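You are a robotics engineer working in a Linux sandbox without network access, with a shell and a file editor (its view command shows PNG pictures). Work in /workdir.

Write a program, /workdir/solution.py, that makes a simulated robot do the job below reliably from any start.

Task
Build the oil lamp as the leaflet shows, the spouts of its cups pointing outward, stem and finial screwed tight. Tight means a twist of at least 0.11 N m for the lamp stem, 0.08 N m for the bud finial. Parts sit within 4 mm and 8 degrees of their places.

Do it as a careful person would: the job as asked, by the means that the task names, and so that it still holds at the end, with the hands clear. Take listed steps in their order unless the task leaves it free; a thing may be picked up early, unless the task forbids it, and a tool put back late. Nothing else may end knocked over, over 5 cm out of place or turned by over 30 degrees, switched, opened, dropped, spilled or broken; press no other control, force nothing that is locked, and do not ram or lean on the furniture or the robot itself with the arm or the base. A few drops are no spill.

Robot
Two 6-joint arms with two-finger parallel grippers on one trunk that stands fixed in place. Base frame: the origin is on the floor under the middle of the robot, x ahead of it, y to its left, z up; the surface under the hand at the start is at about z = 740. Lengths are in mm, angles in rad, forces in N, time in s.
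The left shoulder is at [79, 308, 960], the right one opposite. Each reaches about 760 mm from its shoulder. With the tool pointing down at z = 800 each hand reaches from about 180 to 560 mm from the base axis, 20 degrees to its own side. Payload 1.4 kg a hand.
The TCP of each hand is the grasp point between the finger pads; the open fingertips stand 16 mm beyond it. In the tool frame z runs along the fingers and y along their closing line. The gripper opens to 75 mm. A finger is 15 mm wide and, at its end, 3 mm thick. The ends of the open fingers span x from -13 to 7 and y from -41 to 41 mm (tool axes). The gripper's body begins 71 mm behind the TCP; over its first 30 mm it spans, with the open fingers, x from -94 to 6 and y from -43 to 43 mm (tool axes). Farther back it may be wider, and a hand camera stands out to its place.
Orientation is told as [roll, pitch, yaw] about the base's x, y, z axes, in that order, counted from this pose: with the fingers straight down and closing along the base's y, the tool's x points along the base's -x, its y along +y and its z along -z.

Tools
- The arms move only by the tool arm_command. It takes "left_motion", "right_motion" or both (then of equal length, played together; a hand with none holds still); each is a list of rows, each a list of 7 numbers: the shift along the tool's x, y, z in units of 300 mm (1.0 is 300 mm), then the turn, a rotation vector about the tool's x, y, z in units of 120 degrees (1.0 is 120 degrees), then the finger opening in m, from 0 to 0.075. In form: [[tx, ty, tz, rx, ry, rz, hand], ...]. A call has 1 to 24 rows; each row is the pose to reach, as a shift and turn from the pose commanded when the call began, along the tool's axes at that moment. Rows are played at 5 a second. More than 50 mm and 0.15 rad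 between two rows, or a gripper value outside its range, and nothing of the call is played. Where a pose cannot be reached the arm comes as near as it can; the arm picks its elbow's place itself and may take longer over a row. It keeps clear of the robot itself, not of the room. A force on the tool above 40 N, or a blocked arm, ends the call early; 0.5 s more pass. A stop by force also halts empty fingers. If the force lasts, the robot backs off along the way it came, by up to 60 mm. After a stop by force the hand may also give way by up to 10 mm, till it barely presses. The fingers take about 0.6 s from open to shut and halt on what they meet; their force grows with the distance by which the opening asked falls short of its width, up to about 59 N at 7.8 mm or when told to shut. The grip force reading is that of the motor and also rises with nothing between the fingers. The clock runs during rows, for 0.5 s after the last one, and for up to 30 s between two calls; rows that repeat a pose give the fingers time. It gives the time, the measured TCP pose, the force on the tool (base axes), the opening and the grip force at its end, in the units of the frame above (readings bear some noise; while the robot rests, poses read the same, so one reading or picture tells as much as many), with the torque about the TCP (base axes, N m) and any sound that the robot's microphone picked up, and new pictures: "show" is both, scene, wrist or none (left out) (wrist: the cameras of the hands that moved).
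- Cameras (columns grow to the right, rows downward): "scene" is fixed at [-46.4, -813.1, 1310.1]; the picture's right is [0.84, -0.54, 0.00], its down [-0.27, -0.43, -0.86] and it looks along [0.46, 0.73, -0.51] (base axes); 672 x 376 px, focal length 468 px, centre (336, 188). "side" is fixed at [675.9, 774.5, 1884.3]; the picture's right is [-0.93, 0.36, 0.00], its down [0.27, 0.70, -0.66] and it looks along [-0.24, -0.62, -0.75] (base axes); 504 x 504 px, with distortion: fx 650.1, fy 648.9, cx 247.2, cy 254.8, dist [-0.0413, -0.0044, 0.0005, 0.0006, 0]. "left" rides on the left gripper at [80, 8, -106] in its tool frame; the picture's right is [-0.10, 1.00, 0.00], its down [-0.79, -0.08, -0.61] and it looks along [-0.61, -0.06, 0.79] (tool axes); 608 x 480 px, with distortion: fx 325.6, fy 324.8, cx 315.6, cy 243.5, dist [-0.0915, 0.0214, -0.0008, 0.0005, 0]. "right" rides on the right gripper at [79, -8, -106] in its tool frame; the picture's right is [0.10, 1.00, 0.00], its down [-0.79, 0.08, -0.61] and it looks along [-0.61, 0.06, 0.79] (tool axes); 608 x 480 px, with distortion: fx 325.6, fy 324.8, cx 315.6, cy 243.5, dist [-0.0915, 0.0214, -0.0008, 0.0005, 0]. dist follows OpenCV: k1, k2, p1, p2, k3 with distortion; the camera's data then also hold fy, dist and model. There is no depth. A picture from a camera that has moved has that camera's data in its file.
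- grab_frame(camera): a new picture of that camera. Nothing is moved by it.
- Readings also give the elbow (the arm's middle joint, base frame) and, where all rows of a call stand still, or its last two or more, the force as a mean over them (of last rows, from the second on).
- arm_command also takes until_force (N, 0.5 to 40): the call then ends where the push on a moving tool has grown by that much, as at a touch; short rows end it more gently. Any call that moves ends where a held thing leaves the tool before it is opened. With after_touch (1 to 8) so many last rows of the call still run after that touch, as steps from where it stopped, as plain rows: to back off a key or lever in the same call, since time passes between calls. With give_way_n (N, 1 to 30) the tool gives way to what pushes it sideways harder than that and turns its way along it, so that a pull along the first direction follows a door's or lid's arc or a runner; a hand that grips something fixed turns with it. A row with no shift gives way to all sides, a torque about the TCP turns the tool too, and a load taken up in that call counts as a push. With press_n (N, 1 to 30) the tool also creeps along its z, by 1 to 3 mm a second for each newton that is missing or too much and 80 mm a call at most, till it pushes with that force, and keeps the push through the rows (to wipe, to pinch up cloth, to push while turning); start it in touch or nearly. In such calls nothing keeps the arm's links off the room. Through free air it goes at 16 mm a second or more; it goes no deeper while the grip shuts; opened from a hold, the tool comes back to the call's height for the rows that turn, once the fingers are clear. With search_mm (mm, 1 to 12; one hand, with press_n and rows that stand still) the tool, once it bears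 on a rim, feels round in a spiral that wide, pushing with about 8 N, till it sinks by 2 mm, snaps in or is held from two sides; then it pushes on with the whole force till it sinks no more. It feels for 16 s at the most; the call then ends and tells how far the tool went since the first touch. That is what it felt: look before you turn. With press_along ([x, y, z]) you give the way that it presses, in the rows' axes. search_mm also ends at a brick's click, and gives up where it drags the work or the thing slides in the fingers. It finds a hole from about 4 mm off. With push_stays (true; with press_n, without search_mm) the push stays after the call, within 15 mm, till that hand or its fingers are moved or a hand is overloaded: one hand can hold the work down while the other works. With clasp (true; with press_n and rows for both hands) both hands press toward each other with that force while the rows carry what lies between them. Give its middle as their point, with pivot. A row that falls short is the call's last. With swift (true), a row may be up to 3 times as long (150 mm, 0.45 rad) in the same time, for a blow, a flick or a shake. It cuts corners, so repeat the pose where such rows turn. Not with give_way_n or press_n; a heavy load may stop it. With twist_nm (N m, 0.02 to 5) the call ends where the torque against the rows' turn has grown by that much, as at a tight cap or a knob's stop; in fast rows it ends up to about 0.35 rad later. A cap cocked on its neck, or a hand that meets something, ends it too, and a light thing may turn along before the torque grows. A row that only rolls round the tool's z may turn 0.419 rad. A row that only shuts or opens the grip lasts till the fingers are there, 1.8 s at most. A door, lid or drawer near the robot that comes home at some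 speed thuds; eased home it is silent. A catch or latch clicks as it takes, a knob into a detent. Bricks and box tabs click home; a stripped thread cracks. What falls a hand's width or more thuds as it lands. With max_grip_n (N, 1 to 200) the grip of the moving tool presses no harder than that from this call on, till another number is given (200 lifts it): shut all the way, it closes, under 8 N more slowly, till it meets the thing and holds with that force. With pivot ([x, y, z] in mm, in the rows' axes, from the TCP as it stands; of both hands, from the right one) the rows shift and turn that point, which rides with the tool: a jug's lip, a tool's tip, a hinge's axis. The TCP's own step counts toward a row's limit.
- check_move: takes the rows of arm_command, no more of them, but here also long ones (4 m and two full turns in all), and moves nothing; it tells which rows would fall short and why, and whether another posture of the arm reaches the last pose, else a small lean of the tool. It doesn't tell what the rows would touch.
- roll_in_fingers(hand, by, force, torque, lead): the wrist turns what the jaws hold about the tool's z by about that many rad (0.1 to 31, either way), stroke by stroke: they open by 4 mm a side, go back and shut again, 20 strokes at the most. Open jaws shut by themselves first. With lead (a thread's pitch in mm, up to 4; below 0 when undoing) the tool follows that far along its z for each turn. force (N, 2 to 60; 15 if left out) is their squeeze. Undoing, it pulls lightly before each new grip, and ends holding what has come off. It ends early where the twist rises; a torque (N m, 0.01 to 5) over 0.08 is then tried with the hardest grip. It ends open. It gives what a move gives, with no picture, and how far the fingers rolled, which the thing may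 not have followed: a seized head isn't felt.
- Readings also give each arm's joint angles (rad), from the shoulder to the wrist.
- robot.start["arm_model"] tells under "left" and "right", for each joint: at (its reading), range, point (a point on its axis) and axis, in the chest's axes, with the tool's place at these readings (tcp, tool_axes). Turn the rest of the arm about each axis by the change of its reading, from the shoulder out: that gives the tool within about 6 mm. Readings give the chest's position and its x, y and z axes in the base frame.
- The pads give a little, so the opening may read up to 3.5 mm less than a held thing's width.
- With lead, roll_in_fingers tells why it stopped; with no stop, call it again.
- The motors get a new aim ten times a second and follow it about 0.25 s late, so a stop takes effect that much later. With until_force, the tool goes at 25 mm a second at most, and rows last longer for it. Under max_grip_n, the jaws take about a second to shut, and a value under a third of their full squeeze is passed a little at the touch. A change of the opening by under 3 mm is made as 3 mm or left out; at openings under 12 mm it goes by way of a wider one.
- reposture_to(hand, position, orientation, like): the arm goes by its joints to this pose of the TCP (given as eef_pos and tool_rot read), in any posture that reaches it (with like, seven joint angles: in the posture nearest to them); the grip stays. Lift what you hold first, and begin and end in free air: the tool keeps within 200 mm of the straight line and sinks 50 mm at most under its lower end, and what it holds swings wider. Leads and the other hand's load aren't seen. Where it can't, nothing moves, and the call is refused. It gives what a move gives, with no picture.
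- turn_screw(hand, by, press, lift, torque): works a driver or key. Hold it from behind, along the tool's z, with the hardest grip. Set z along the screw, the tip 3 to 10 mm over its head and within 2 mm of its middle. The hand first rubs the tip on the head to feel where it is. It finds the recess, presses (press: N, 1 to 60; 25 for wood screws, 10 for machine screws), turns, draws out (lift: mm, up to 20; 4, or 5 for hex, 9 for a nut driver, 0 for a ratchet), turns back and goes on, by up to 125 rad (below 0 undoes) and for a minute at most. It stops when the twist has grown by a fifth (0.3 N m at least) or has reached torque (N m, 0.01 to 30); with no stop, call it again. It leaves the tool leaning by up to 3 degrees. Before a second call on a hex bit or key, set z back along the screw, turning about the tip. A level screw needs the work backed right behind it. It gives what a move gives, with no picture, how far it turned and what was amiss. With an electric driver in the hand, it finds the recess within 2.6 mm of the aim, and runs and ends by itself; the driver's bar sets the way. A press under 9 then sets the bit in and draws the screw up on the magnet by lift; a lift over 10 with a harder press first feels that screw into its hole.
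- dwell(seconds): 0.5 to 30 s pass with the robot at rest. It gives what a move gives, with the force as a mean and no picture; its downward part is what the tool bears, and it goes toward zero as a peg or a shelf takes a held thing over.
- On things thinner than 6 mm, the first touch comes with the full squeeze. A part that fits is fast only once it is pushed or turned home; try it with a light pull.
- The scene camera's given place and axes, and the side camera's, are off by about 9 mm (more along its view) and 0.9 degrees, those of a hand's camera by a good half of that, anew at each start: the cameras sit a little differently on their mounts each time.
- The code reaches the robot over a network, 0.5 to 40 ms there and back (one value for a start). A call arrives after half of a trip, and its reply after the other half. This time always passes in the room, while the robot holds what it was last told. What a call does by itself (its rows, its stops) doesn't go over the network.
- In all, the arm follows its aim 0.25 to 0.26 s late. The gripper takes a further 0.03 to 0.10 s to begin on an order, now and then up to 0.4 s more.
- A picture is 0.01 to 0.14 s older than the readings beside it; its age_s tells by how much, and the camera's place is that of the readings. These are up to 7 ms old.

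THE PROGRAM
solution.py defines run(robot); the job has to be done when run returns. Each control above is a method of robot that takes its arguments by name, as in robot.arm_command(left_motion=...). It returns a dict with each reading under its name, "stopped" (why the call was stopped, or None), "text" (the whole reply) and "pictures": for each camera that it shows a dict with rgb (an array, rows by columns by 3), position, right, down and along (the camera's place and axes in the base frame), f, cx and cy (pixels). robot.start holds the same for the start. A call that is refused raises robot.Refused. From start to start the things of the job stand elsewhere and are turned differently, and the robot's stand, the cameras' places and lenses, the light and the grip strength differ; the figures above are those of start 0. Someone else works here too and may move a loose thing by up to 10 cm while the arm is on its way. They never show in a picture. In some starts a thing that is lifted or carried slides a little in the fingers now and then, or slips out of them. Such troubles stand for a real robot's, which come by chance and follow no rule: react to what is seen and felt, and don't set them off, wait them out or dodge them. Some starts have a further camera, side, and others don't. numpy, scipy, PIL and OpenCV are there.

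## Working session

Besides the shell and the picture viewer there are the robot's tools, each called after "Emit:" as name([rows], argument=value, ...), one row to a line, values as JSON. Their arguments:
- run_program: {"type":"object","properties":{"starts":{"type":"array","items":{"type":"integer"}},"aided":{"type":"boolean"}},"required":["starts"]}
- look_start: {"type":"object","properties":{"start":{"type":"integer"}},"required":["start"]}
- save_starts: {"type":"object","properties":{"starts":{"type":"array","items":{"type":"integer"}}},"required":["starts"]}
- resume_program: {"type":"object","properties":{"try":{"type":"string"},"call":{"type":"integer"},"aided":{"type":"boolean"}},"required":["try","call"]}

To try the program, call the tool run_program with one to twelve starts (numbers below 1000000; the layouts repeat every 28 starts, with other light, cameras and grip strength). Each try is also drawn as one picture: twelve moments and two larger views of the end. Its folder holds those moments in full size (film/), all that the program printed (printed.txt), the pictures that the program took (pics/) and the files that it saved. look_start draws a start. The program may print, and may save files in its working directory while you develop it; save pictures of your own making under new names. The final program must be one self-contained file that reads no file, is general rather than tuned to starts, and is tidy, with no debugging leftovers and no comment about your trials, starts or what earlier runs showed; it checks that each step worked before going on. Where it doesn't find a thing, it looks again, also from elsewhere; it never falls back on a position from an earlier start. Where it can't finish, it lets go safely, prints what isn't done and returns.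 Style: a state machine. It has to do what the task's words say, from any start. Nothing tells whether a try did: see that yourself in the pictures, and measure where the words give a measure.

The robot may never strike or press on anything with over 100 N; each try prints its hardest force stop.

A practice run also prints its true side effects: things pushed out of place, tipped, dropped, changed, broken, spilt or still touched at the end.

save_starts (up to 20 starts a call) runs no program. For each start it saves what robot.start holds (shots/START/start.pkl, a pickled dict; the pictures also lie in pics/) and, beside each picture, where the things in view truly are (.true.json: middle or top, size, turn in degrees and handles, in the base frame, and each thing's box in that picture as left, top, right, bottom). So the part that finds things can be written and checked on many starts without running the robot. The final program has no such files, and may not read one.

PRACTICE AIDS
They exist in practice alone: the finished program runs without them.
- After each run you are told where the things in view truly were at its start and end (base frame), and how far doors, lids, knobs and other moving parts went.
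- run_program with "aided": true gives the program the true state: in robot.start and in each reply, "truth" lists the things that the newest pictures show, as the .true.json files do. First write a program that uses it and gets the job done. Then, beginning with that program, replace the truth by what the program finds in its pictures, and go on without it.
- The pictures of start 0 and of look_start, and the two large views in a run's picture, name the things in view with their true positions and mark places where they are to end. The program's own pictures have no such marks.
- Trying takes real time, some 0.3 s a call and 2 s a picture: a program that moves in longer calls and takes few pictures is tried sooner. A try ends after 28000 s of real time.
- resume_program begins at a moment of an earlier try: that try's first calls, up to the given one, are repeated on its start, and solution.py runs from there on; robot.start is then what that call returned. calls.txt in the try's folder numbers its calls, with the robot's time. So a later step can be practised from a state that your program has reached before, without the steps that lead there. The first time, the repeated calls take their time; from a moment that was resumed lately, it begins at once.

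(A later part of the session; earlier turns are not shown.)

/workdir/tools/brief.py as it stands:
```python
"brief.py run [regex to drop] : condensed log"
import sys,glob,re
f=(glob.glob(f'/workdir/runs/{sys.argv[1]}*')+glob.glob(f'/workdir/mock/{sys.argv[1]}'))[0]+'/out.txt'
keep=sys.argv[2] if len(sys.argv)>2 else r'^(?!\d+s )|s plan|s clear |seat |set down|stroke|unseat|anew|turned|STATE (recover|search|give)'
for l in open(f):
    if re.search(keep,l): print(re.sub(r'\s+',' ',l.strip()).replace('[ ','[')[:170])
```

Emit:
run_program(starts=[142,146,157,158,162,163,164,143])

```text
start 142: the program ran to its end; ended at 2464 s after 2265 calls; force stops 0; side effects: none; picture: runs/047_start142/film.png
truly, at the start (base frame, mm): lamp arm middle [454.0, 334.0, 780.0], turned 0.0 degrees; oil cup middle [270.0, -129.0, 762.0], turned 12.0 degrees; lamp arm middle [454.0, 292.0, 780.0], turned 0.0 degrees; oil cup middle [283.0, -387.0, 753.0], turned -146.0 degrees; lamp arm middle [454.0, 250.0, 780.0], turned 0.0 degrees; oil cup middle [502.0, -252.0, 762.0], turned 6.0 degrees; lamp arm middle [454.0, 208.0, 780.0], turned 0.0 degrees; oil cup middle [280.0, 55.0, 762.0], turned 37.0 degrees; lamp arm middle [454.0, 166.0, 780.0], turned 0.0 degrees; oil cup middle [499.0, -154.0, 762.0], turned -102.0 degrees; locking collar middle [580.0, 107.0, 756.0], turned -139.0 degrees; top dish middle [537.0, -363.0, 761.0], turned 11.0 degrees; lamp stem middle [544.0, 204.0, 761.0], turned 82.0 degrees; bud finial middle [406.0, -159.0, 760.0], turned 78.0 degrees; oil lamp base middle [425.0, 0.0, 805.0], turned -90.0 degrees; red felt board middle [415.0, 0.0, 762.0], turned -90.0 degrees
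truly, at the end (base frame, mm): lamp arm middle [441.0, -55.0, 821.0], turned -76.0 degrees; oil cup middle [463.0, 92.0, 844.0], turned 67.0 degrees; lamp arm middle [376.0, -29.0, 821.0], turned -148.0 degrees; oil cup middle [487.0, -281.0, 762.0], turned 75.0 degrees; lamp arm middle [448.0, 57.0, 821.0], turned 68.0 degrees; oil cup middle [450.0, -92.0, 844.0], turned -76.0 degrees; lamp arm middle [485.0, -2.0, 821.0], turned -4.0 degrees; oil cup middle [344.0, -49.0, 844.0], turned -148.0 degrees; lamp arm middle [381.0, 40.0, 821.0], turned 140.0 degrees; oil cup middle [352.0, 64.0, 844.0], turned 140.0 degrees; locking collar middle [427.0, 2.0, 844.0], turned -172.0 degrees; top dish middle [538.0, -362.0, 761.0], turned 11.0 degrees; lamp stem middle [426.0, 2.0, 897.0], turned 55.0 degrees; bud finial middle [409.0, -159.0, 760.0], turned -10.0 degrees; red pill case middle [330.0, 625.0, 749.0], turned 90.0 degrees; brass paperweight middle [420.0, 625.0, 748.0], turned 100.0 degrees

start 146: the program ran to its end; ended at 1520 s after 1068 calls; force stops 0; side effects: none; picture: runs/047_start146/film.png
truly, at the start (base frame, mm): lamp arm middle [554.0, 434.0, 780.0], turned 0.0 degrees; oil cup middle [489.0, -187.0, 762.0], turned 12.0 degrees; lamp arm middle [554.0, 392.0, 780.0], turned 0.0 degrees; oil cup middle [364.0, -151.0, 762.0], turned -19.0 degrees; lamp arm middle [554.0, 350.0, 780.0], turned 0.0 degrees; oil cup middle [606.0, -42.0, 762.0], turned -67.0 degrees; lamp arm middle [554.0, 308.0, 780.0], turned 0.0 degrees; oil cup middle [408.0, 105.0, 762.0], turned 175.0 degrees; lamp arm middle [554.0, 266.0, 780.0], turned 0.0 degrees; oil cup middle [653.0, 66.0, 762.0], turned 76.0 degrees; locking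 collar middle [465.0, 351.0, 757.0], turned 95.0 degrees; top dish middle [616.0, -155.0, 761.0], turned -126.0 degrees; lamp stem middle [387.0, 407.0, 761.0], turned 176.0 degrees; bud finial middle [390.0, 28.0, 760.0], turned -53.0 degrees; red pill case middle [430.0, 725.0, 749.0], turned 90.0 degrees
truly, at the end (base frame, mm): lamp arm middle [374.0, 126.0, 821.0], turned 143.0 degrees; oil cup middle [449.0, -2.0, 844.0], turned -73.0 degrees; lamp arm middle [481.0, 89.0, 821.0], turned -1.0 degrees; oil cup middle [341.0, 36.0, 844.0], turned -146.0 degrees; lamp arm middle [441.0, 146.0, 821.0], turned 71.0 degrees; oil cup middle [518.0, 88.0, 844.0], turned -1.0 degrees; lamp arm middle [438.0, 34.0, 821.0], turned -73.0 degrees; oil cup middle [344.0, 149.0, 844.0], turned 143.0 degrees; lamp arm middle [373.0, 57.0, 821.0], turned -145.0 degrees; oil cup middle [454.0, 182.0, 844.0], turned 69.0 degrees; locking collar middle [421.0, 90.0, 844.0], turned -116.0 degrees; top dish middle [421.0, 91.0, 920.0], turned -151.0 degrees; lamp stem middle [422.0, 91.0, 897.0], turned -118.0 degrees; bud finial middle [422.0, 91.0, 954.0], turned -27.0 degrees

start 157: the program ran to its end; ended at 1596 s after 1087 calls; force stops 0; side effects: none; picture: runs/047_start157/film.png
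truly, at the start (base frame, mm): lamp arm middle [504.0, 284.0, 780.0], turned 0.0 degrees; oil cup middle [334.0, -83.0, 762.0], turned -29.0 degrees; lamp arm middle [504.0, 242.0, 780.0], turned 0.0 degrees; oil cup middle [352.0, -292.0, 762.0], turned -155.0 degrees; lamp arm middle [504.0, 200.0, 780.0], turned 0.0 degrees; oil cup middle [559.0, -306.0, 762.0], turned 106.0 degrees; lamp arm middle [504.0, 158.0, 780.0], turned 0.0 degrees; oil cup middle [434.0, -161.0, 762.0], turned 14.0 degrees; lamp arm middle [504.0, 116.0, 780.0], turned 0.0 degrees; oil cup middle [496.0, -442.0, 753.0], turned 92.0 degrees; locking collar middle [608.0, 72.0, 757.0], turned -118.0 degrees; top dish middle [592.0, -195.0, 761.0], turned 85.0 degrees; lamp stem middle [516.0, -189.0, 760.0], turned 39.0 degrees; bud finial middle [433.0, -431.0, 753.0], turned -110.0 degrees; red pill case middle [380.0, 575.0, 749.0], turned 90.0 degrees; oil lamp base middle [475.0, -50.0, 805.0], turned -90.0 degrees
truly, at the end (base frame, mm): lamp arm middle [425.0, 22.0, 821.0], turned 20.0 degrees; oil cup middle [276.0, 27.0, 844.0], turned 164.0 degrees; lamp arm middle [313.0, 17.0, 821.0], turned 164.0 degrees; oil cup middle [430.0, -74.0, 844.0], turned -53.0 degrees; lamp arm middle [407.0, -45.0, 821.0], turned -52.0 degrees; oil cup middle [316.0, -79.0, 844.0], turned -123.0 degrees; lamp arm middle [367.0, 61.0, 821.0], turned 92.0 degrees; oil cup middle [460.0, 35.0, 844.0], turned 20.0 degrees; lamp arm middle [337.0, -48.0, 821.0], turned -124.0 degrees; oil cup middle [365.0, 98.0, 844.0], turned 92.0 degrees; locking collar middle [370.0, 2.0, 844.0], turned 121.0 degrees; top dish middle [369.0, 1.0, 920.0], turned 128.0 degrees; lamp stem middle [370.0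, 2.0, 897.0], turned -159.0 degrees; bud finial middle [370.0, 2.0, 954.0], turned 122.0 degrees; red pill case middle [380.0, 575.0, 749.0], turned 90.0 degrees; brown mailer right front ear middle [346.0, 725.0, 741.0], turned to -0.0 degrees (shut 90.0, open 0.0)
truly, parts that move: brown mailer right front ear turns from 90 (shut) to 0 (open) degrees: -0 at the start, -0 to -0 on the way, -0 at the end

start 158: the program ran to its end; ended at 1479 s after 1024 calls; force stops 0; side effects: none; picture: runs/047_start158/film.png
truly, at the start (base frame, mm): lamp arm middle [454.0, 334.0, 780.0], turned 0.0 degrees; oil cup middle [454.0, -392.0, 753.0], turned 97.0 degrees; lamp arm middle [454.0, 292.0, 780.0], turned 0.0 degrees; oil cup middle [508.0, -244.0, 762.0], turned 46.0 degrees; lamp arm middle [454.0, 250.0, 780.0], turned 0.0 degrees; oil cup middle [376.0, -289.0, 762.0], turned -23.0 degrees; lamp arm middle [454.0, 208.0, 780.0], turned 0.0 degrees; oil cup middle [597.0, -18.0, 753.0], turned -161.0 degrees; lamp arm middle [454.0, 166.0, 780.0], turned 0.0 degrees; oil cup middle [591.0, -299.0, 753.0], turned 167.0 degrees; locking collar middle [305.0, 163.0, 757.0], turned -127.0 degrees; top dish middle [381.0, -134.0, 761.0], turned -85.0 degrees; lamp stem middle [653.0, 242.0, 752.0], turned 26.0 degrees; bud finial middle [560.0, -189.0, 760.0], turned -51.0 degrees; red pill case middle [330.0, 625.0, 749.0], turned 90.0 degrees; brass paperweight middle [420.0, 625.0, 748.0], turned 100.0 degrees
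truly, at the end (base frame, mm): lamp arm middle [400.0, 67.0, 821.0], turned 32.0 degrees; oil cup middle [432.0, 87.0, 844.0], turned 32.0 degrees; lamp arm middle [291.0, 40.0, 821.0], turned 176.0 degrees; oil cup middle [326.0, 130.0, 844.0], turned 104.0 degrees; lamp arm middle [328.0, -19.0, 821.0], turned -112.0 degrees; oil cup middle [425.0, -27.0, 844.0], turned -40.0 degrees; lamp arm middle [336.0, 93.0, 821.0], turned 104.0 degrees; oil cup middle [314.0, -54.0, 844.0], turned -111.0 degrees; lamp arm middle [396.0, -2.0, 821.0], turned -40.0 degrees; oil cup middle [254.0, 42.0, 844.0], turned 176.0 degrees; locking collar middle [350.0, 36.0, 844.0], turned 3.0 degrees; top dish middle [350.0, 36.0, 921.0], turned -98.0 degrees; lamp stem middle [350.0, 36.0, 897.0], turned -146.0 degrees; bud finial middle [319.0, 41.0, 930.0], turned -105.0 degrees; red pill case middle [330.0, 625.0, 749.0], turned 90.0 degrees; brass paperweight middle [420.0, 625.0, 748.0], turned 100.0 degrees
truly, parts that move: brown mailer right inner wall turns from 90 (shut) to 0 (open) degrees: 0 at the start, 0 to 0 on the way, 0 at the end

start 162: the program ran to its end; ended at 1439 s after 962 calls; force stops 0; side effects: none; picture: runs/047_start162/film.png
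truly, at the start (base frame, mm): lamp arm middle [504.0, 434.0, 780.0], turned 0.0 degrees; oil cup middle [469.0, -21.0, 762.0], turned 50.0 degrees; lamp arm middle [504.0, 392.0, 780.0], turned 0.0 degrees; oil cup middle [364.0, 140.0, 762.0], turned 160.0 degrees; lamp arm middle [504.0, 350.0, 780.0], turned 0.0 degrees; oil cup middle [613.0, -79.0, 762.0], turned 51.0 degrees; lamp arm middle [504.0, 308.0, 780.0], turned 0.0 degrees; oil cup middle [594.0, 120.0, 762.0], turned -171.0 degrees; lamp arm middle [504.0, 266.0, 780.0], turned 0.0 degrees; oil cup middle [359.0, 11.0, 762.0], turned 36.0 degrees; locking collar middle [407.0, 277.0, 757.0], turned -41.0 degrees; top dish middle [423.0, -296.0, 754.0], turned -74.0 degrees; lamp stem middle [629.0, 278.0, 756.0], turned 71.0 degrees; bud finial middle [564.0, 196.0, 760.0], turned -49.0 degrees; oil lamp base middle [475.0, 100.0, 805.0], turned -90.0 degrees; red felt board middle [465.0, 100.0, 762.0], turned -90.0 degrees
truly, at the end (base frame, mm): lamp arm middle [417.0, 131.0, 821.0], turned 50.0 degrees; oil cup middle [328.0, 168.0, 844.0], turned 123.0 degrees; lamp arm middle [434.0, 64.0, 821.0], turned -22.0 degrees; oil cup middle [441.0, 160.0, 844.0], turned 53.0 degrees; lamp arm middle [322.0, 72.0, 821.0], turned -166.0 degrees; oil cup middle [469.0, 50.0, 844.0], turned -23.0 degrees; lamp arm middle [375.0, 27.0, 821.0], turned -94.0 degrees; oil cup middle [372.0, -11.0, 844.0], turned -95.0 degrees; lamp arm middle [348.0, 136.0, 821.0], turned 122.0 degrees; oil cup middle [285.0, 63.0, 844.0], turned -166.0 degrees; locking collar middle [379.0, 86.0, 844.0], turned -179.0 degrees; top dish middle [378.0, 86.0, 920.0], turned 76.0 degrees; lamp stem middle [379.0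, 86.0, 897.0], turned -87.0 degrees; bud finial middle [379.0, 86.0, 954.0], turned 66.0 degrees; brass paperweight middle [470.0, 725.0, 748.0], turned 100.0 degrees

start 163: the program ran to its end; ended at 892 s after 577 calls; force stops 1, the hardest at 40 N; side effects: none; picture: runs/047_start163/film.png
truly, at the start (base frame, mm): lamp arm middle [504.0, 384.0, 780.0], turned 0.0 degrees; oil cup middle [645.0, -210.0, 753.0], turned -152.0 degrees; lamp arm middle [504.0, 342.0, 780.0], turned 0.0 degrees; oil cup middle [340.0, -97.0, 762.0], turned 58.0 degrees; lamp arm middle [504.0, 300.0, 780.0], turned 0.0 degrees; oil cup middle [326.0, -348.0, 753.0], turned -145.0 degrees; lamp arm middle [504.0, 258.0, 780.0], turned 0.0 degrees; oil cup middle [339.0, 3.0, 762.0], turned 104.0 degrees; lamp arm middle [504.0, 216.0, 780.0], turned 0.0 degrees; oil cup middle [457.0, -258.0, 762.0], turned -82.0 degrees; locking collar middle [392.0, 270.0, 757.0], turned 92.0 degrees; top dish middle [465.0, -86.0, 761.0], turned -114.0 degrees; lamp stem middle [420.0, 200.0, 761.0], turned -116.0 degrees; bud finial middle [375.0, 78.0, 760.0], turned 103.0 degrees; red pill case middle [380.0, 675.0, 749.0], turned 90.0 degrees; oil lamp base middle [475.0, 50.0, 805.0], turned -90.0 degrees
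truly, at the end (base frame, mm): lamp arm middle [505.0, 384.0, 780.0], turned 0.0 degrees; oil cup middle [645.0, -210.0, 753.0], turned -152.0 degrees; lamp arm middle [390.0, 113.0, 821.0], turned 71.0 degrees; oil cup middle [340.0, -97.0, 762.0], turned 58.0 degrees; lamp arm middle [324.0, 94.0, 821.0], turned 143.0 degrees; oil cup middle [326.0, -348.0, 753.0], turned -145.0 degrees; lamp arm middle [387.0, 1.0, 821.0], turned -73.0 degrees; oil cup middle [574.0, 354.0, 762.0], turned -137.0 degrees; lamp arm middle [322.0, 24.0, 821.0], turned -145.0 degrees; oil cup middle [458.0, -258.0, 762.0], turned -82.0 degrees; locking collar middle [392.0, 270.0, 757.0], turned 92.0 degrees; top dish middle [465.0, -86.0, 761.0], turned -114.0 degrees; lamp stem middle [422.0, 199.0, 761.0], turned -40.0 degrees; bud finial middle [526.0, -229.0, 760.0], turned 3.0 degrees; red pill case middle [380.0, 675.0, 749.0], turned 90.0 degrees; brown mailer right inner wall middle [430.0, 753.0, 741.0], turned to 0.0 degrees (shut 90.0, open 0.0)
truly, parts that move: brown mailer right inner wall turns from 90 (shut) to 0 (open) degrees: 0 at the start, 0 to 0 on the way, 0 at the end

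start 164: the program ran to its end; ended at 1952 s after 1550 calls; force stops 0; side effects: none; picture: runs/047_start164/film.png
truly, at the start (base frame, mm): lamp arm middle [504.0, 284.0, 780.0], turned 0.0 degrees; oil cup middle [608.0, -106.0, 762.0], turned -3.0 degrees; lamp arm middle [504.0, 242.0, 780.0], turned 0.0 degrees; oil cup middle [339.0, 3.0, 762.0], turned -67.0 degrees; lamp arm middle [504.0, 200.0, 780.0], turned 0.0 degrees; oil cup middle [310.0, -397.0, 762.0], turned -2.0 degrees; lamp arm middle [504.0, 158.0, 780.0], turned 0.0 degrees; oil cup middle [485.0, -228.0, 762.0], turned 49.0 degrees; lamp arm middle [504.0, 116.0, 780.0], turned 0.0 degrees; oil cup middle [402.0, -442.0, 753.0], turned 24.0 degrees; locking collar middle [393.0, 249.0, 757.0], turned 99.0 degrees; top dish middle [571.0, -406.0, 761.0], turned 126.0 degrees; lamp stem middle [450.0, -158.0, 761.0], turned 49.0 degrees; bud finial middle [349.0, -220.0, 760.0], turned -172.0 degrees; red pill case middle [380.0, 575.0, 749.0], turned 90.0 degrees; oil lamp base middle [475.0, -50.0, 805.0], turned -90.0 degrees
truly, at the end (base frame, mm): lamp arm middle [282.0, 41.0, 821.0], turned 135.0 degrees; oil cup middle [419.0, -17.0, 844.0], turned -9.0 degrees; lamp arm middle [350.0, 51.0, 821.0], turned 63.0 degrees; oil cup middle [237.0, -45.0, 844.0], turned -153.0 degrees; lamp arm middle [382.0, -11.0, 821.0], turned -9.0 degrees; oil cup middle [368.0, 85.0, 844.0], turned 63.0 degrees; lamp arm middle [270.0, -28.0, 821.0], turned -153.0 degrees; oil cup middle [255.0, 67.0, 844.0], turned 135.0 degrees; lamp arm middle [333.0, -60.0, 821.0], turned -81.0 degrees; oil cup middle [339.0, -97.0, 844.0], turned -81.0 degrees; locking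 collar middle [323.0, -1.0, 844.0], turned -74.0 degrees; top dish middle [324.0, -1.0, 920.0], turned -169.0 degrees; lamp stem middle [323.0, -1.0, 897.0], turned -145.0 degrees; bud finial middle [323.0, -1.0, 954.0], turned 129.0 degrees; red pill case middle [380.0, 575.0, 749.0], turned 90.0 degrees; brown mailer right front ear middle [346.0, 725.0, 741.0], turned to -0.0 degrees (shut 90.0, open 0.0)
truly, parts that move: brown mailer right front ear turns from 90 (shut) to 0 (open) degrees: -0 at the start, -0 to -0 on the way, -0 at the end

start 143: the program did not end by itself; ended at 321 s after 218 calls; force stops 0; side effects: none; picture: runs/047_start143/film.png
truly, at the start (base frame, mm): lamp arm middle [504.0, 384.0, 780.0], turned 0.0 degrees; oil cup middle [395.0, 185.0, 762.0], turned 12.0 degrees; lamp arm middle [504.0, 342.0, 780.0], turned 0.0 degrees; oil cup middle [375.0, -347.0, 753.0], turned -82.0 degrees; lamp arm middle [504.0, 300.0, 780.0], turned 0.0 degrees; oil cup middle [655.0, -85.0, 757.0], turned -94.0 degrees; lamp arm middle [504.0, 258.0, 780.0], turned 0.0 degrees; oil cup middle [602.0, 47.0, 762.0], turned -31.0 degrees; lamp arm middle [504.0, 216.0, 780.0], turned 0.0 degrees; oil cup middle [436.0, -147.0, 762.0], turned 164.0 degrees; locking collar middle [650.0, 152.0, 753.0], turned -104.0 degrees; top dish middle [484.0, -344.0, 755.0], turned -65.0 degrees; lamp stem middle [319.0, 27.0, 760.0], turned -14.0 degrees; bud finial middle [500.0, -166.0, 760.0], turned -139.0 degrees; red pill case middle [380.0, 675.0, 749.0], turned 90.0 degrees; brass paperweight middle [470.0, 675.0, 748.0], turned 100.0 degrees
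truly, at the end (base frame, mm): lamp arm middle [504.0, 384.0, 780.0], turned 0.0 degrees; oil cup middle [375.0, 278.0, 762.0], turned 59.0 degrees; lamp arm middle [495.0, 337.0, 775.0], turned 4.0 degrees; oil cup middle [375.0, -347.0, 753.0], turned -82.0 degrees; lamp arm middle [430.0, 52.0, 821.0], turned 0.0 degrees; oil cup middle [655.0, -85.0, 757.0], turned -94.0 degrees; lamp arm middle [389.0, -3.0, 821.0], turned -72.0 degrees; oil cup middle [602.0, 47.0, 762.0], turned -31.0 degrees; lamp arm middle [504.0, 216.0, 780.0], turned 0.0 degrees; oil cup middle [436.0, -147.0, 762.0], turned 164.0 degrees; locking collar middle [650.0, 152.0, 753.0], turned -104.0 degrees; top dish middle [485.0, -344.0, 755.0], turned -65.0 degrees; lamp stem middle [374.0, -169.0, 794.0], turned -100.0 degrees; bud finial middle [500.0, -166.0, 760.0], turned -139.0 degrees; oil lamp base middle [371.0, 53.0, 805.0], turned -90.0 degrees; red felt board middle [465.0, 50.0, 762.0], turned -90.0 degrees
```

```bash
cd /workdir; for s in 142 158 163 143; do echo == $s; python tools/brief.py 047_start$s '^(?!\d+s )' | cut -c1-200 | tail -30; done; cat runs/047_start143/printed.txt | tail; tail -5 runs/047_start143/out.txt | cut -c1-250; tail -3 runs/047_start143/calls.txt; ls runs/047_start143
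```

```text
== 142
pick: the cup is not where it was
mount: the cup does not go into its seat
recover: the cup does not sit in its place
mount: the cup does not go into its seat
mount: the cup does not go into its seat
mount: the cup does not go into its seat
mount: the cup does not go into its seat
mount: the cup does not go into its seat
mount: the cup does not go into its seat
mount: the cup does not go into its seat
pick: stopped in row 7 (right hand): the held thing left the tool; the commanded pose is now the measured one
the cup has fallen
Not done: 2 x cup not fitted; 1 x dish not fitted; 1 x finial not fitted
REAL 1879.7600512504578
== 158
pick: stopped in row 7 (right hand): the held thing left the tool; the commanded pose is now the measured one
the cup has fallen
pick: the fingers missed the cup
tighten: the fingers missed the finial
recover: the finial does not sit in its place
not found: finial
not found: finial
turn: no hand can turn the stem
turn: no hand can turn the stem
Not done: 1 x finial not fitted
REAL 1032.4328668117523
== 163
survey: stopped in row 7 (right hand): the arm was blocked; the commanded pose is now the measured one
pick: something keeps the fingers from the arm
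pick: the arm is not where it was
plan: no hand can take the arm as it lies
pick: something keeps the fingers from the arm
pick: stopped in row 9 (left hand): the force on the tool passed its limit at 40 N (the readings are from after the stop); the commanded pose is now the measured one
plan: no hand can take the arm as it lies
plan: no hand can take the arm as it lies
plan: no hand can take the arm as it lies
plan: no hand can take the arm as it lies
plan: no hand can take the arm as it lies
plan: no hand can take the arm as it lies
pick: the arm is not where it was
pick: the arm is not where it was
pick: the arm is not where it was
plan: no hand can take the arm as it lies
Not done: 1 x arm not fitted; 1 x collar not fitted; 1 x stem not fitted; 5 x cup not fitted; 1 x dish not fitted; 1 x finial not fitted
REAL 754.3480956554413
== 143
pick: stopped in row 6 (left hand): the held thing left the tool; the commanded pose is now the measured one
the arm has fallen
52s explored#115 right 38.16 216.99 30 [1, 0, 0, 0, 0, 0]
52s     moving [-0.03 -0.19 0.49][ 0.15 0.03 -0.38]
52s rack#116 0.05 [1.45 2.86 1.63][ 0.08 0.51 -1.87]
52s rack#117 0.04 [2.72 8.67 3.29][ 0.25 0.2 -7.17]
52s rack#118 0.13 [1.54 4.12 4.07][-0.74 0.27 0.65]
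216 320.8 s arm_command
217 321.0 s grab_frame
218 321.2 s grab_frame
calls.txt
film
film.png
moves.pkl
notes.pkl
out.txt
pics
printed.txt
solution.py
```

```bash
cd /workdir && cat src/55*
```

```text
# ---------------------------------------------------------------------------------------------
# Finding things
# ---------------------------------------------------------------------------------------------

SEEN, PLAIN = 0.4, 0.55
CLOSE = 310.0
DIRECTIONS = spin(ROLLS[::2])


def upright_freedom(pose, middle, shifts, turns):
    """Likely small steps of a body along and round the base's axes."""
    return freedom(shifts, turns, shift(middle) @ frame(pose[:3, :3].T))


def turn_merits(view, shape, poses, others):
    """How well each of several turns of a nearly round shape agrees with the picture."""
    contours = [Contour(view, shape, pose, others) for pose in poses]
    return np.array([(agreement(*contour.edges(4), 0, 1.3) - 0.3).sum() if len(contour) else 0 for contour in contours])


def find_board(views, lamp):
    """Pose of the board, from the felt that the views show; the lamp's place refines it where the two agree."""
    foot = standing(lamp)[:3, 3]
    felt = np.concatenate([view.ground_of(blob, BOARD) for view in views for blob in blobs(view.materials.felt, 3000)])
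    felt = thinned(felt[norm(felt - foot) < 520], 4)
    angles = heading(foot) + np.arange(-45, 45, 0.25) * DEG
    angle = angles[np.diff(np.percentile(toward(angles) @ felt[::5].T, [0.5, 99.5], axis=1), axis=0).argmin()]
    askew = wrap(lamp[2] - angle, SLOTS[1])
    axes = spin(angle + askew * (abs(askew) < 3 * DEG))
    low, high = np.percentile(apply(inv(axes), felt)[:, :2], [0.3, 99.7], axis=0)
    free = np.maximum(BOARD_HALF - (high - low) / 2, 0) + 10
    middle = np.clip(apply(inv(axes), foot)[:2] - [10, 0], (low + high) / 2 - free, (low + high) / 2 + free)
    return axes @ shift(*middle, BOARD)


def find_leaflet(views, board):
    """The leaflet as (shape, pose): a sheet that leans back from the line where its paper meets the table."""
    paper = []
    for view in views:
        for blob in blobs(view.materials.white, 500):
            points = apply(inv(board), view.ground_of(blob, TABLE))
            points = thinned(points[(abs(points[:, :2] - [290, 0]) < [170, 450]).all(1)], 8)
            paper += [points] * (len(points) > 60)
    if not paper:
        return None
    paper = thinned(np.concatenate(paper), 4)
    turns = spin(np.arange(-40, 41) * DEG)
    depths = turns[:, :3, 0] @ paper.T
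    fronts = np.percentile(depths, 0.4, axis=1)
    best = (depths < fronts[:, None] + 20).sum(1).argmax()
    along = (paper @ turns[best, :3, 1])[depths[best] < fronts[best] + 20]
    low, high = np.percentile(along, [1, 99])
    half = max(high - low, 2 * LEAFLET_WIDTH - (high - low) - 30) / 2 + 8
    edge = np.linspace([0, -half, 0], [0, half, 0], 12)
    sheet = loft([np.r_[edge[::-1], edge + 2 * X] + z * Z for z in np.linspace(0, 360, 10)])
    return (Shape([sheet], brass=False),
            board @ turns[best] @ shift(fronts[best] - 2, (low + high) / 2, TABLE - BOARD) @ turn(LEAFLET_LEAN * Y))


class Looking:
    """Both hands at the bench. One works at a time, while the other waits at its side."""

    def __init__(self, robot):
        self.hands = [Hand(robot, "left"), Hand(robot, "right")]
        self.bench = Bench()
        self.away = set()
        self.views, self.sightings, self.fingers, self.places = [], [], [], []

    def travel(self, hand, tool, hold=1):
        for other in self.hands:
            if other is not hand:
                self.park(other)
        self.away.discard(hand)
        for _ in range(2):
            hand.sync()
            hand.follow(*route(hand, tool, self.bench.obstacles()), hold=hold)
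            if hand.synced:
                break
        self.check_grip(hand)

    def park(self, hand):
        if hand not in self.away:
            side = np.sign(hand.shoulder[1])
            hand.sync()
            pose = shift(hand.shoulder + [130, 215 * side, 1000]) @ spin(side * 55 * DEG) @ DOWN
            hand.follow(*route(hand, pose, self.bench.obstacles()), hold=0)
            self.away.add(hand)

    def check_grip(self, hand):
        if hand.part and hand.reading("opening") < 0.5 * hand.width:
            raise Interrupted(f"the {hand.part.kind.name} has slipped out of the fingers")

    def look_from(self, hand, tool):
        """A view from this tool pose, or from as near to it as the arm gets."""
        hand.asked = 0 if hand.part else OPEN
        with contextlib.suppress(OutOfReach):
            self.travel(hand, tool)
        view = hand.look()
        view.blockers += [(hand.part.kind.shape, view.tool @ hand.held)] if hand.part else []
        return view

    def outlooks(self, hand, targets, ranges, yaws, pitches, lowest=875):
        """Tool poses in free air from which the camera sees one of the targets."""
        targets = np.reshape(targets, (-1, 1, 1, 1, 3))
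        azimuth = heading(targets - hand.shoulder)
        turns = turn(-toward(azimuth + np.pi / 2) * np.reshape(pitches, (-1, 1)) * DEG) @ spin(
            azimuth + np.reshape(yaws, (-1, 1)) * DEG) @ DOWN
        camera = turns @ hand.mount()
        ray = unit(camera[..., :3, 2] - 0.3 * camera[..., :3, 1])
        tools = (shift(targets - camera[..., :3, 3] - ray * np.reshape(ranges, (-1, 1, 1, 1))) @ turns).reshape(-1, 4, 4)
        tools = tools[(tools[:, 2, 3] > lowest) & (hand.strain(tools) < 1.5)]
        return tools[self.bench.obstacles().clearance(tools, (hand_balls(hand) if hand.part else gripper_balls(OPEN))[::2], 40) > 35]

    # The lamp, which also serves to calibrate the arms

    def spot_lamp(self, view):
        """Best match of the lamp anywhere in a view."""
        body, materials = self.bench.lamp_body(), view.materials
        points = np.concatenate([apply(pose, shape.skin) for shape, pose in body])
        uneven = any(len(self.bench.fitted_of(kind)) % 5 for kind in (ARMS, CUPS))
        turns = np.arange(0, 360 if uneven else 72, 9 if self.bench.fitted else 24) * DEG
        best = Fit(None, 0, None, 0)
        for blob in blobs(grown(grown(materials.metal, -4), 4), 1500)[:4]:
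            if materials.felt[grown(blob, 7) & ~grown(blob, 4)].mean() > 0.35:
                middle = view.ground_of(blob, BOARD + 30).mean(0)
                poses = standing(np.c_[np.tile(middle[:2], (len(turns), 1)), turns])
                evidence = np.where(blob, 1, -0.7 * ~(materials.metal | materials.hidden)).astype(np.float32)
                for _ in range(2):
                    poses, merits = overlay(view, points, 4, poses, evidence, blob)
                for pose in poses[np.argsort(-merits)[:3]]:
                    nearer = np.r_[0.05 * apply(inv(pose), view.pose[:3, 3]), 0, 0, 0]
                    modes = np.c_[freedom(4, [0.06, 0.06, 0.15], shift(0, 0, 40)), nearer]
                    found = fit(view, body, pose, modes, searches=3)
                    if found.count > 120 and found.score > best.score:
                        best = found
        return best

    def see_lamp(self, view, doubt=2.0, turns=(0,)):
        """Corrects the lamp's pose, where it is about doubt mm off and has turned by about one of these degrees."""
        lamp, hand = self.bench.lamp, view.hand
        others = [(hand.part.kind.shape, view.tool @ hand.held)] if hand.part else []
        modes = freedom([doubt, doubt, 1], [0.004, 0.004, 0.012 * doubt], shift(0, 0, 70))
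        found = max((fit(view, self.bench.lamp_body(), standing(place_of(lamp.pose) + angle * DEG * Z), modes, others,
                         1 + (doubt > 2)) for angle in turns), key=lambda each: each.score)
        self.lamp_score = found.score  #DEV
        if doubt > 3 or found.score < SEEN: note("lamp", view, [(shape, found.pose @ M) for shape, M in self.bench.lamp_body()], found.score, found.count, step_of(inv(lamp.pose) @ found.pose))  #DEV
        if found.score < SEEN and doubt < 4:
            return self.see_lamp(view, 5, turns)
        unmoved = norm(apply(found.pose, 70 * Z) - apply(lamp.pose, 70 * Z)) < 2.5
        if found.score < SEEN - 0.1 - 0.07 * unmoved:
            raise Interrupted("the lamp is not where it was")
        lamp.pose = found.pose

    def see_fingers(self, view):
        """Measures the camera's seat by the fingers, which stand still in its pictures."""
        hand = view.hand
        if not hand.part and sum(who is hand for who, _, _ in self.fingers) < 3:
            (shape, tool), view.blockers = view.blockers[0], []
            found = fit(view, shape, tool, freedom([5, 5, 7], 0.6 * DEG, hand.mount()), searches=2)
            note("fingers", None, [], hand.name, found.score, step_of(inv(hand.given_mount) @ inv(found.pose) @ view.pose))  #DEV
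            if found.score > 0.55:
                self.fingers.append((hand, inv(view.pose) @ found.pose, whitening(found.information, freedom(0.3, 0.2 * DEG))))
                self.places = calibrate(self.hands, self.sightings, self.fingers, self.places)
            hand.locate(view)

    def overlook(self, hand, target, ranges=(330, 380, 430)):
        """A view of a place from well above it, if the hand has one."""
        tools = self.outlooks(hand, target, ranges, (-60, -30, 0, 30, 60), (0, 12, 24, 36), 930)
        return self.look_from(hand, tools[np.argmin(hand.strain(tools) + lean_of(tools @ DOWN))]) if len(tools) else None

    def find_lamp(self, hand=None):
        """Looks from ever wider round the front of the robot till the lamp shows; gives the hand that saw it."""
        spots = [(450, -60), (450, 60), (400, -330), (400, 330), (600, -200), (600, 200), (250, -560), (250, 560)]
        for x, y in ([self.bench.lamp.pose[:2, 3]] if self.bench.lamp else []) + spots:
            view = self.overlook(hand or self.hands[int(y < 0)], (x, y, BOARD))
            if not view:
                continue
            self.see_fingers(view)
            self.views.append(view)
            found = self.spot_lamp(view)
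            note("lamp?", view, [(shape, found.pose @ M) for shape, M in self.bench.lamp_body() if found.pose is not None], found.score, found.count)  #DEV
            if found.score > 0.45:
                self.bench.lamp = Part(BASES, standing(place_of(found.pose)))
                return view.hand
        raise Interrupted("the lamp's base is nowhere to be seen")

    def sight_base(self, hand, view, sure):
        """Adds a view of the base to the calibration."""
        lamp = self.bench.lamp
        found = fit(view, BASE, lamp.pose, freedom(3.5, 0.015, shift(0, 0, 50)), searches=2)
        if not sure or found.score < 0.45:
            found = max(found, self.spot_lamp(view), key=lambda each: each.score)
        note("base", view, [(BASE, found.pose)], hand.name, found.score, found.count, step_of(inv(lamp.pose) @ found.pose))  #DEV
        if found.score > 0.45 and found.count > 120:
            twist = heading((inv(lamp.pose) @ found.pose)[:3, 0])
            unturn = spin(wrap(twist, SLOTS[1]) - twist)
            pose, axes = found.pose @ unturn, np.kron(np.eye(2), unturn[:3, :3])
            if norm(pose[:2, 3] - lamp.pose[:2, 3]) > (15 if sure else 30 + 0.12 * norm((pose - view.pose)[:3, 3])):
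                self.places.append(place_of(pose))
            white = whitening(axes.T @ found.information @ axes, freedom(0.5, 0.15 * DEG, inv(pose) @ view.tool))
            self.sightings.append((hand, len(self.places) - 1, view.joints, inv(view.pose) @ pose, white))
            self.places = calibrate(self.hands, self.sightings, self.fingers, self.places)
            lamp.pose = standing(self.places[-1])

    def calibrate_hand(self, hand, count):
        """Looks at the base in postures that differ as much as they can."""
        tried = [sighting[2] for sighting in self.sightings if sighting[0] is hand]
        for _ in range(count + 4):
            seen = sum(sighting[0] is hand for sighting in self.sightings)
            if seen >= count:
                break
            tools = self.outlooks(hand, apply(self.bench.lamp.pose, 45 * Z), (200, 240, 290, 350, 430, 520),
                                  np.arange(-100, 101, 20), (-12, 0, 12, 24, 36), 905)
            if not len(tools):
                break
            joints = hand.joints_for(tools)[0]
            novelty = norm((joints[:, None] - (tried or [hand.joints + 9])) * [1.5, 1, 1, 1, 1, 0.5]).min(1)
            distance = norm((tools @ hand.mount())[:, :3, 3] - self.bench.lamp.middle)
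            merit = np.minimum(novelty, 1.2) - distance / 330 - 0.1 * norm(joints - hand.joints) - 0.2 * hand.strain(tools)
            view = self.look_from(hand, tools[merit.argmax()])
            tried.append(view.joints)
            self.see_fingers(view)
            self.sight_base(hand, view, seen >= 3)
            self.views.append(view)
        hand.calibrated = seen >= 4
        note("errors", None, [], hand.name, hand.errors[:6].tolist() and (hand.errors[:6] / DEG).round(2).tolist(), hand.errors[6:12], (hand.errors[12:16] / DEG), hand.errors[16:], self.places[-1] / [1, 1, DEG])  #DEV

    # The board and the loose parts

    def map_furniture(self):
        views = [view for view in self.views if view.hand.calibrated]
        for view in views:
            view.hand.locate(view)
        self.bench.board = find_board(views, self.places[0])
        self.bench.leaflet = find_leaflet(views, self.bench.board)
        note("board", None, [], step_of(self.bench.board), self.bench.leaflet and step_of(self.bench.leaflet[1]))  #DEV

    def missing(self, kind):
        known = self.bench.fitted + self.bench.loose + [hand.part for hand in self.hands if hand.part]
        return kind.count - sum(part.kind is kind for part in known)

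    def judge(self, view, kind, guess, others, doubt=3.0, tilt=0.03):
        """Fits a part; its merit tells how well its edges and its metal show, and that it stays above the table."""
        modes = upright_freedom(guess, kind.shape.centre, [doubt, doubt, 3], [tilt, tilt, max(tilt, 0.12)])
        found = fit(view, kind.shape, guess, modes, others, 2)
        if kind is CUPS and found.score > SEEN - 0.1:
            turns = found.pose @ spin(ROLLS)
            found = fit(view, CUP, turns[turn_merits(view, CUP, turns, others).argmax()], modes / 3, others, 0)
        points = apply(found.pose, kind.shape.skin)
        shown = view.sample(~view.materials.hidden, points).mean()
        metal = view.sample(view.materials.metal, points).mean() / max(shown, 0.7)
        above = np.interp(points[:, 2].min(), [TABLE - 22, TABLE - 10], [0, 1])
        return Part(kind, found.pose, found.score * min(metal / 0.7, 1) * above * (found.count > 25))

    def retilt(self, view, part, others):
        """Where a short round part matches badly, tries whether it leans some other way at the same place."""
        kind = part.kind
        if part.merit > PLAIN or not len(kind.falls):
            return part
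        leans = LEANS[lean_of(LEANS) < (70 if kind is CUPS else 30) * DEG]
        fits = [fit(view, kind.shape, guess, upright_freedom(guess, kind.shape.centre, 4, 0.15), others, 2)
                for guess in shift(part.middle - apply(leans, kind.shape.centre)) @ leans]
        fits.sort(key=lambda each: -each.score)
        other = max((self.judge(view, kind, each.pose, others, 2) for each in fits[:4]), key=lambda each: each.merit)
        note("retilt", view, [(kind.shape, other.pose)], kind.name, part.merit, other.merit, other.middle, lean_of(other.pose) / DEG, heading(other.pose[:3, 2]) / DEG)  #DEV
        return other if other.merit > part.merit + 0.05 else part

    def recognise(self, view, blob, unknown, others, any_way):
        """The part that explains a blob best; any_way also tries turns in which it could not rest on its own."""
        materials, guesses = view.materials, []
        blob = binary_fill_holes(blob) & (blob | ~materials.felt)
        evidence = np.where(blob, 1, np.where(materials.felt, -1, -0.5) * ~unknown).astype(np.float32)
        spot = np.median(view.ground_of(blob, BOARD + 12, 1), 0)
        spot[2] = self.bench.floor(spot)
        for kind in LEAFLET_ORDER:
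            if self.bench.free_seats(kind):
                turns = (spin(ROLLS[::1 + (kind is CUPS)])[:, None] @ np.r_[kind.rests, kind.falls]).reshape(-1, 4, 4)
                if any_way and self.missing(kind) > 0:
                    turns = np.r_[turns, frame(Rotation.random(1200 if kind is ARMS else 250, 1).as_matrix())]
                elif not any_way:
                    turns = turns[lean_of(turns) < 130 * DEG]
                if kind.round:
                    turns = turns[np.unique(np.round(8 * turns[:, :3, 2]), axis=0, return_index=True)[1]]
                poses, merits = overlay(view, kind.shape.fine_skin, 2, kind.resting(turns, spot), evidence, blob)
                merits *= np.where(lean_of(poses) > 130 * DEG, 0.9, 1)
                guesses += [(merits[k], kind, poses[k]) for k in np.argsort(-merits)[:12 if any_way else 3]]
        guesses.sort(key=lambda guess: -guess[0])
        best, most = None, -np.inf
        for cover, kind, pose in guesses[:20 if any_way else 7]:
            if cover > 0.6 * guesses[0][0] and norm(apply(pose, kind.shape.centre) - spot) < 90:
                level = (self.bench.floor(apply(pose, kind.shape.skin)) == spot[2]).all()
                for tilt in (0.03,) if level and not any_way else (0.03, 0.2):
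                    part = self.judge(view, kind, pose, others, tilt=tilt)
                    mask = view.silhouette([(kind.shape, part.pose)])
                    merit = part.merit + 0.5 * (evidence * mask).sum() / blob.sum() - 0.1 * tilt
                    points = apply(part.pose, kind.shape.skin)
                    afloat = abs((points[:, 2] - self.bench.floor(points)).min())
                    merit -= 0.12 * (lean_of(part.pose) > 130 * DEG) + 0.012 * max(afloat - 3, 0)
                    if merit > most:
                        best, most = part, merit
        return best and self.retilt(view, best, others)

    def enlist(self, part):
        """Adds a loose part to the known ones; of too many of a kind the least sure is dropped."""
        loose = self.bench.loose
        loose.append(part)
        if self.missing(part.kind) < 0:
            loose.remove(min((other for other in loose if other.kind is part.kind), key=lambda other: other.merit))

    def scan(self, view, any_way=False):
        """Brings the loose parts up to date with a view; gives the masks of what it hides and of unexplained metal."""
        bench, materials, eye = self.bench, view.materials, view.pose[:3, 3]
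        hidden = materials.hidden | grown(view.silhouette(bench.lamp_shapes() + bench.furniture()), 4)
        for part in list(bench.loose):
            points = apply(part.pose, part.kind.shape.skin)
            shown = view.sample(~hidden, points).mean()
            if shown > 0.5 and view.sample(grown(materials.metal, 3) & ~hidden, points).mean() < 0.35 * shown:
                note("gone", view, [(part.kind.shape, part.pose)], part.kind.name, part.middle)  #DEV
                bench.loose.remove(part)
        for seat in bench.board @ RACK_SEATS if self.missing(ARMS) > 0 else []:
            middle = apply(seat, ARM.centre)
            if norm(middle - eye) < CLOSE + 40 and all(norm(part.middle - middle) > 18 for part in bench.loose):
                part = self.judge(view, ARMS, seat, bench.shapes(), 4)
                note("rack", view, [(ARM, part.pose)], part.merit, step_of(inv(seat) @ part.pose))  #DEV
                if part.merit > SEEN:
                    self.enlist(part)
        rest = grown(grown(materials.metal & ~hidden, -1), 1)
        for blob in blobs(rest, 60):
            for _ in range(3):
                known = grown(view.silhouette([(part.kind.shape, part.pose) for part in bench.loose]), 4)
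                rest &= ~known
                piece = (blobs(blob & rest, 60) or [None])[0]
                if piece is None:
                    break
                spot = view.ground_of(piece, BOARD + 12, 1).mean(0)
                area = piece.sum() * (apply(inv(view.pose), spot)[2] / view.focal[0]) ** 2
                beside = any(norm(part.middle - spot) < part.kind.shape.radius + 4 for part in bench.loose)
                if area < (260 if beside else 110) or not self.in_region(spot):
                    rest &= ~piece
                    continue
                cut = np.pad(materials.hidden[2:-2, 2:-2], 2, constant_values=True)[grown(piece, 3) & ~piece].mean()
                if norm(spot - eye) > CLOSE or cut > 0.15:
                    break
                part = self.recognise(view, piece, hidden | known, bench.shapes(), any_way)
                if part: note("part", view, [(part.kind.shape, part.pose)], part.kind.name, part.merit, part.middle, lean_of(part.pose) / DEG, heading(part.pose[:3, 0]) / DEG, area)  #DEV
                if not part or part.merit < SEEN:
                    break
                self.enlist(part)
        return hidden, rest

    def in_region(self, points):
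        local = apply(inv(self.bench.board), points)
        return (abs(local[..., :2] - [50, 0]) < [240, 480]).all(-1)

    def explore(self, near=None, looks=24):
        """Looks over the bench, first round a given place, till all parts are known."""
        cells = apply(self.bench.board, np.mgrid[-175:286:15, -470:471:15, 12:13].reshape(3, -1).T)
        doubts = np.ones(len(cells)) if near is None else 0.05 + 20 * np.exp(-(norm((cells - near)[:, :2]) / 90) ** 2)
        tries, metal = np.zeros(len(cells)), np.zeros(len(cells), bool)
        targets = apply(self.bench.board, np.mgrid[-130:231:90, -420:421:105, 12:13].reshape(3, -1).T)
        choices = [(hand, tool) for hand in self.hands if hand.calibrated
                   for tool in self.outlooks(hand, targets, (215, 260, 330), (-70, -25, 25, 70), (-8, 8, 24))]
        sides = np.array([self.hands.index(hand) for hand, _ in choices])
        seen = apply(inv(np.array([tool @ hand.mount() for hand, tool in choices])), cells).astype(np.float32)
        across, down, distances = abs(seen[..., 0] / seen[..., 2]), seen[..., 1] / seen[..., 2], norm(seen)
        shows = (seen[..., 2] > 0) & (down > -0.66) & (across < 0.8) & ((down < -0.25) | (down < 0.2) & (across < 0.2))
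        lamp = cKDTree(np.concatenate([apply(pose, shape.skin) for shape, pose in self.bench.lamp_shapes()])[::3])
        behind = np.flatnonzero(norm((cells - self.bench.lamp.middle)[:, :2]) < 190)
        eyes = np.array([(tool @ hand.mount())[:3, 3] for hand, tool in choices])[:, None]
        for part in (0.15, 0.25, 0.35):
            shows[:, behind] &= lamp.query(cells[behind] + part * (eyes - cells[behind]), distance_upper_bound=16)[0] > 16
        for _ in range(looks):
            if not any(self.missing(kind) > 0 for kind in LEAFLET_ORDER):
                break
            sharp = np.clip((CLOSE - 15 - distances) / 50, 0, 1.5)
            gains = (shows * np.where(metal, sharp, 0.4 * (distances < 450) + 0.4 * sharp)) @ doubts
            gains *= np.where([hand in self.away for hand in self.hands], 0.4, 1)[sides]
            best = gains.argmax()
            if gains[best] < 0.3:
                break
            view = self.look_from(*choices[best])
            if near is None:
                self.views.append(view)
                self.map_furniture()
            hidden, rest = self.scan(view, (tries[shows[best] & metal] >= 2).any())
            shown = view.sample(~hidden, cells) & (distances[best] < 450)
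            found = view.sample(grown(rest, 5), cells)
            tries += shows[best]
            metal = found | metal & ~shown
            doubts = np.where(found, 40 * 0.4 ** tries, np.where(shown, 0, np.where(shows[best], 0.3, 1) * doubts))
            shows[best] = False
            note("explored", view, self.bench.shapes(), choices[best][0].name, gains[best], doubts.sum(), metal.sum(), [self.missing(kind) for kind in LEAFLET_ORDER])  #DEV
```

```bash
cd /workdir && tail -32 runs/047_start143/out.txt | cut -c1-200; ls -la --time-style=full-iso runs/047_start143/ runs/047_start163/out.txt; dmesg 2>/dev/null | tail -5; free -m; cat /sys/fs/cgroup/memory.events 2>/dev/null; cat /sys/fs/cgroup/memory.max /sys/fs/cgroup/memory.peak 2>/dev/null
```

```text
47s rack#90 0.15 [1.18 2.89 1.11][-0.27 -0.51 -6.7 ]
49s retilt#91 cup 0.41 0.36 [489.9  338.45 757.96] 63.79 63.22
49s part#92 cup 0.41 [498.03 340.96 762.41] 62.31 29.84 428.23
50s retilt#93 cup 0.41 0.46 [495.48 338.89 758.02] 89.62 76.66
50s part#94 cup 0.41 [497.96 341.06 762.15] 62.31 28.82 428.23
51s retilt#95 cup 0.40 0.45 [495.95 338.84 758.67] 89.38 76.48
51s part#96 cup 0.45 [495.95 338.84 758.67] 89.38 -12.37 428.23
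51s explored#97 left 1106.20 1295.32 21 [1, 0, 0, 0, 0, 0]
51s     moving [ 0.64 -0.45 -0.53][ 0.11 -0.01 -0.11]
51s rack#98 0.02 [-0.65 4.12 -1.67][ 0.24 -0.38 -0.12]
51s rack#99 0.03 [-1.35 2.62 -1.06][-0.05 0.39 -1.66]
51s rack#100 0.14 [ 1.98 -3.11 -0.04][ 2.77 -0.38 -0.73]
51s part#101 arm 0.21 [490.46 341.41 764.19] 10.06 179.35 298.81
51s explored#102 left 352.28 949.49 22 [1, 0, 0, 0, 0, 0]
51s     moving [ 0.13 0.38 -0.51][-0.12 0.22 0.28]
51s rack#103 0.00 [0. 0. 0.][0. 0. 0.]
51s rack#104 0.00 [0. 0. 0.][0. 0. 0.]
51s rack#105 0.00 [0. 0. 0.][0. 0. 0.]
51s explored#106 left 330.16 784.40 19 [1, 0, 0, 0, 0, 0]
52s rack#107 0.00 [0. 0. 0.][0. 0. 0.]
52s rack#108 0.00 [0. 0. 0.][0. 0. 0.]
52s explored#109 left 155.12 628.59 18 [1, 0, 0, 0, 0, 0]
52s rack#110 0.03 [1.51 3.83 1.06][-0.16 -0.12 -5.19]
52s rack#111 0.04 [-2.63 3.56 -2.63][-0.13 -2.23 3.34]
52s rack#112 0.21 [ 2.  -2.04 1.48][ 1.22 0.54 -1.23]
52s explored#113 left 143.50 410.43 18 [1, 0, 0, 0, 0, 0]
52s explored#114 right 119.18 227.43 15 [1, 0, 0, 0, 0, 0]
52s explored#115 right 38.16 216.99 30 [1, 0, 0, 0, 0, 0]
52s     moving [-0.03 -0.19 0.49][ 0.15 0.03 -0.38]
52s rack#116 0.05 [1.45 2.86 1.63][ 0.08 0.51 -1.87]
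52s rack#117 0.04 [2.72 8.67 3.29][ 0.25 0.2 -7.17]
52s rack#118 0.13 [1.54 4.12 4.07][-0.74 0.27 0.65]
-rw-r--r-- 1 agent agent 52198 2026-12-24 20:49:39.638866234 +0000 runs/047_start163/out.txt

runs/047_start143/:
total 16640
drwxr-xr-x  4 agent agent     4096 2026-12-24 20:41:48.986849032 +0000 .
drwxr-xr-x 98 agent agent     4096 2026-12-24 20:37:19.302839175 +0000 ..
-rw-r--r--  1 agent agent     4965 1970-01-01 00:00:00.000000000 +0000 calls.txt
drwxr-xr-x  2 agent agent     4096 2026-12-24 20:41:48.950849030 +0000 film
-rw-r--r--  1 agent agent  1482603 1970-01-01 00:00:00.000000000 +0000 film.png
-rw-r--r--  1 agent agent    80403 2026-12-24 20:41:24.342381186 +0000 moves.pkl
-rw-r--r--  1 agent agent 15411638 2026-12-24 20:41:25.842848186 +0000 notes.pkl
-rw-r--r--  1 agent agent    12808 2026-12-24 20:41:25.842848186 +0000 out.txt
drwxr-xr-x  2 agent agent    12288 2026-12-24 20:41:25.627934059 +0000 pics
-rw-r--r--  1 agent agent        0 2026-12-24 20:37:19.611620203 +0000 printed.txt
-rw-r--r--  1 agent agent      340 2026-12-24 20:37:19.315262040 +0000 solution.py
               total        used        free      shared  buff/cache   available
Mem:            3984         367        3343          13         517        3617
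Swap:              0           0           0
```

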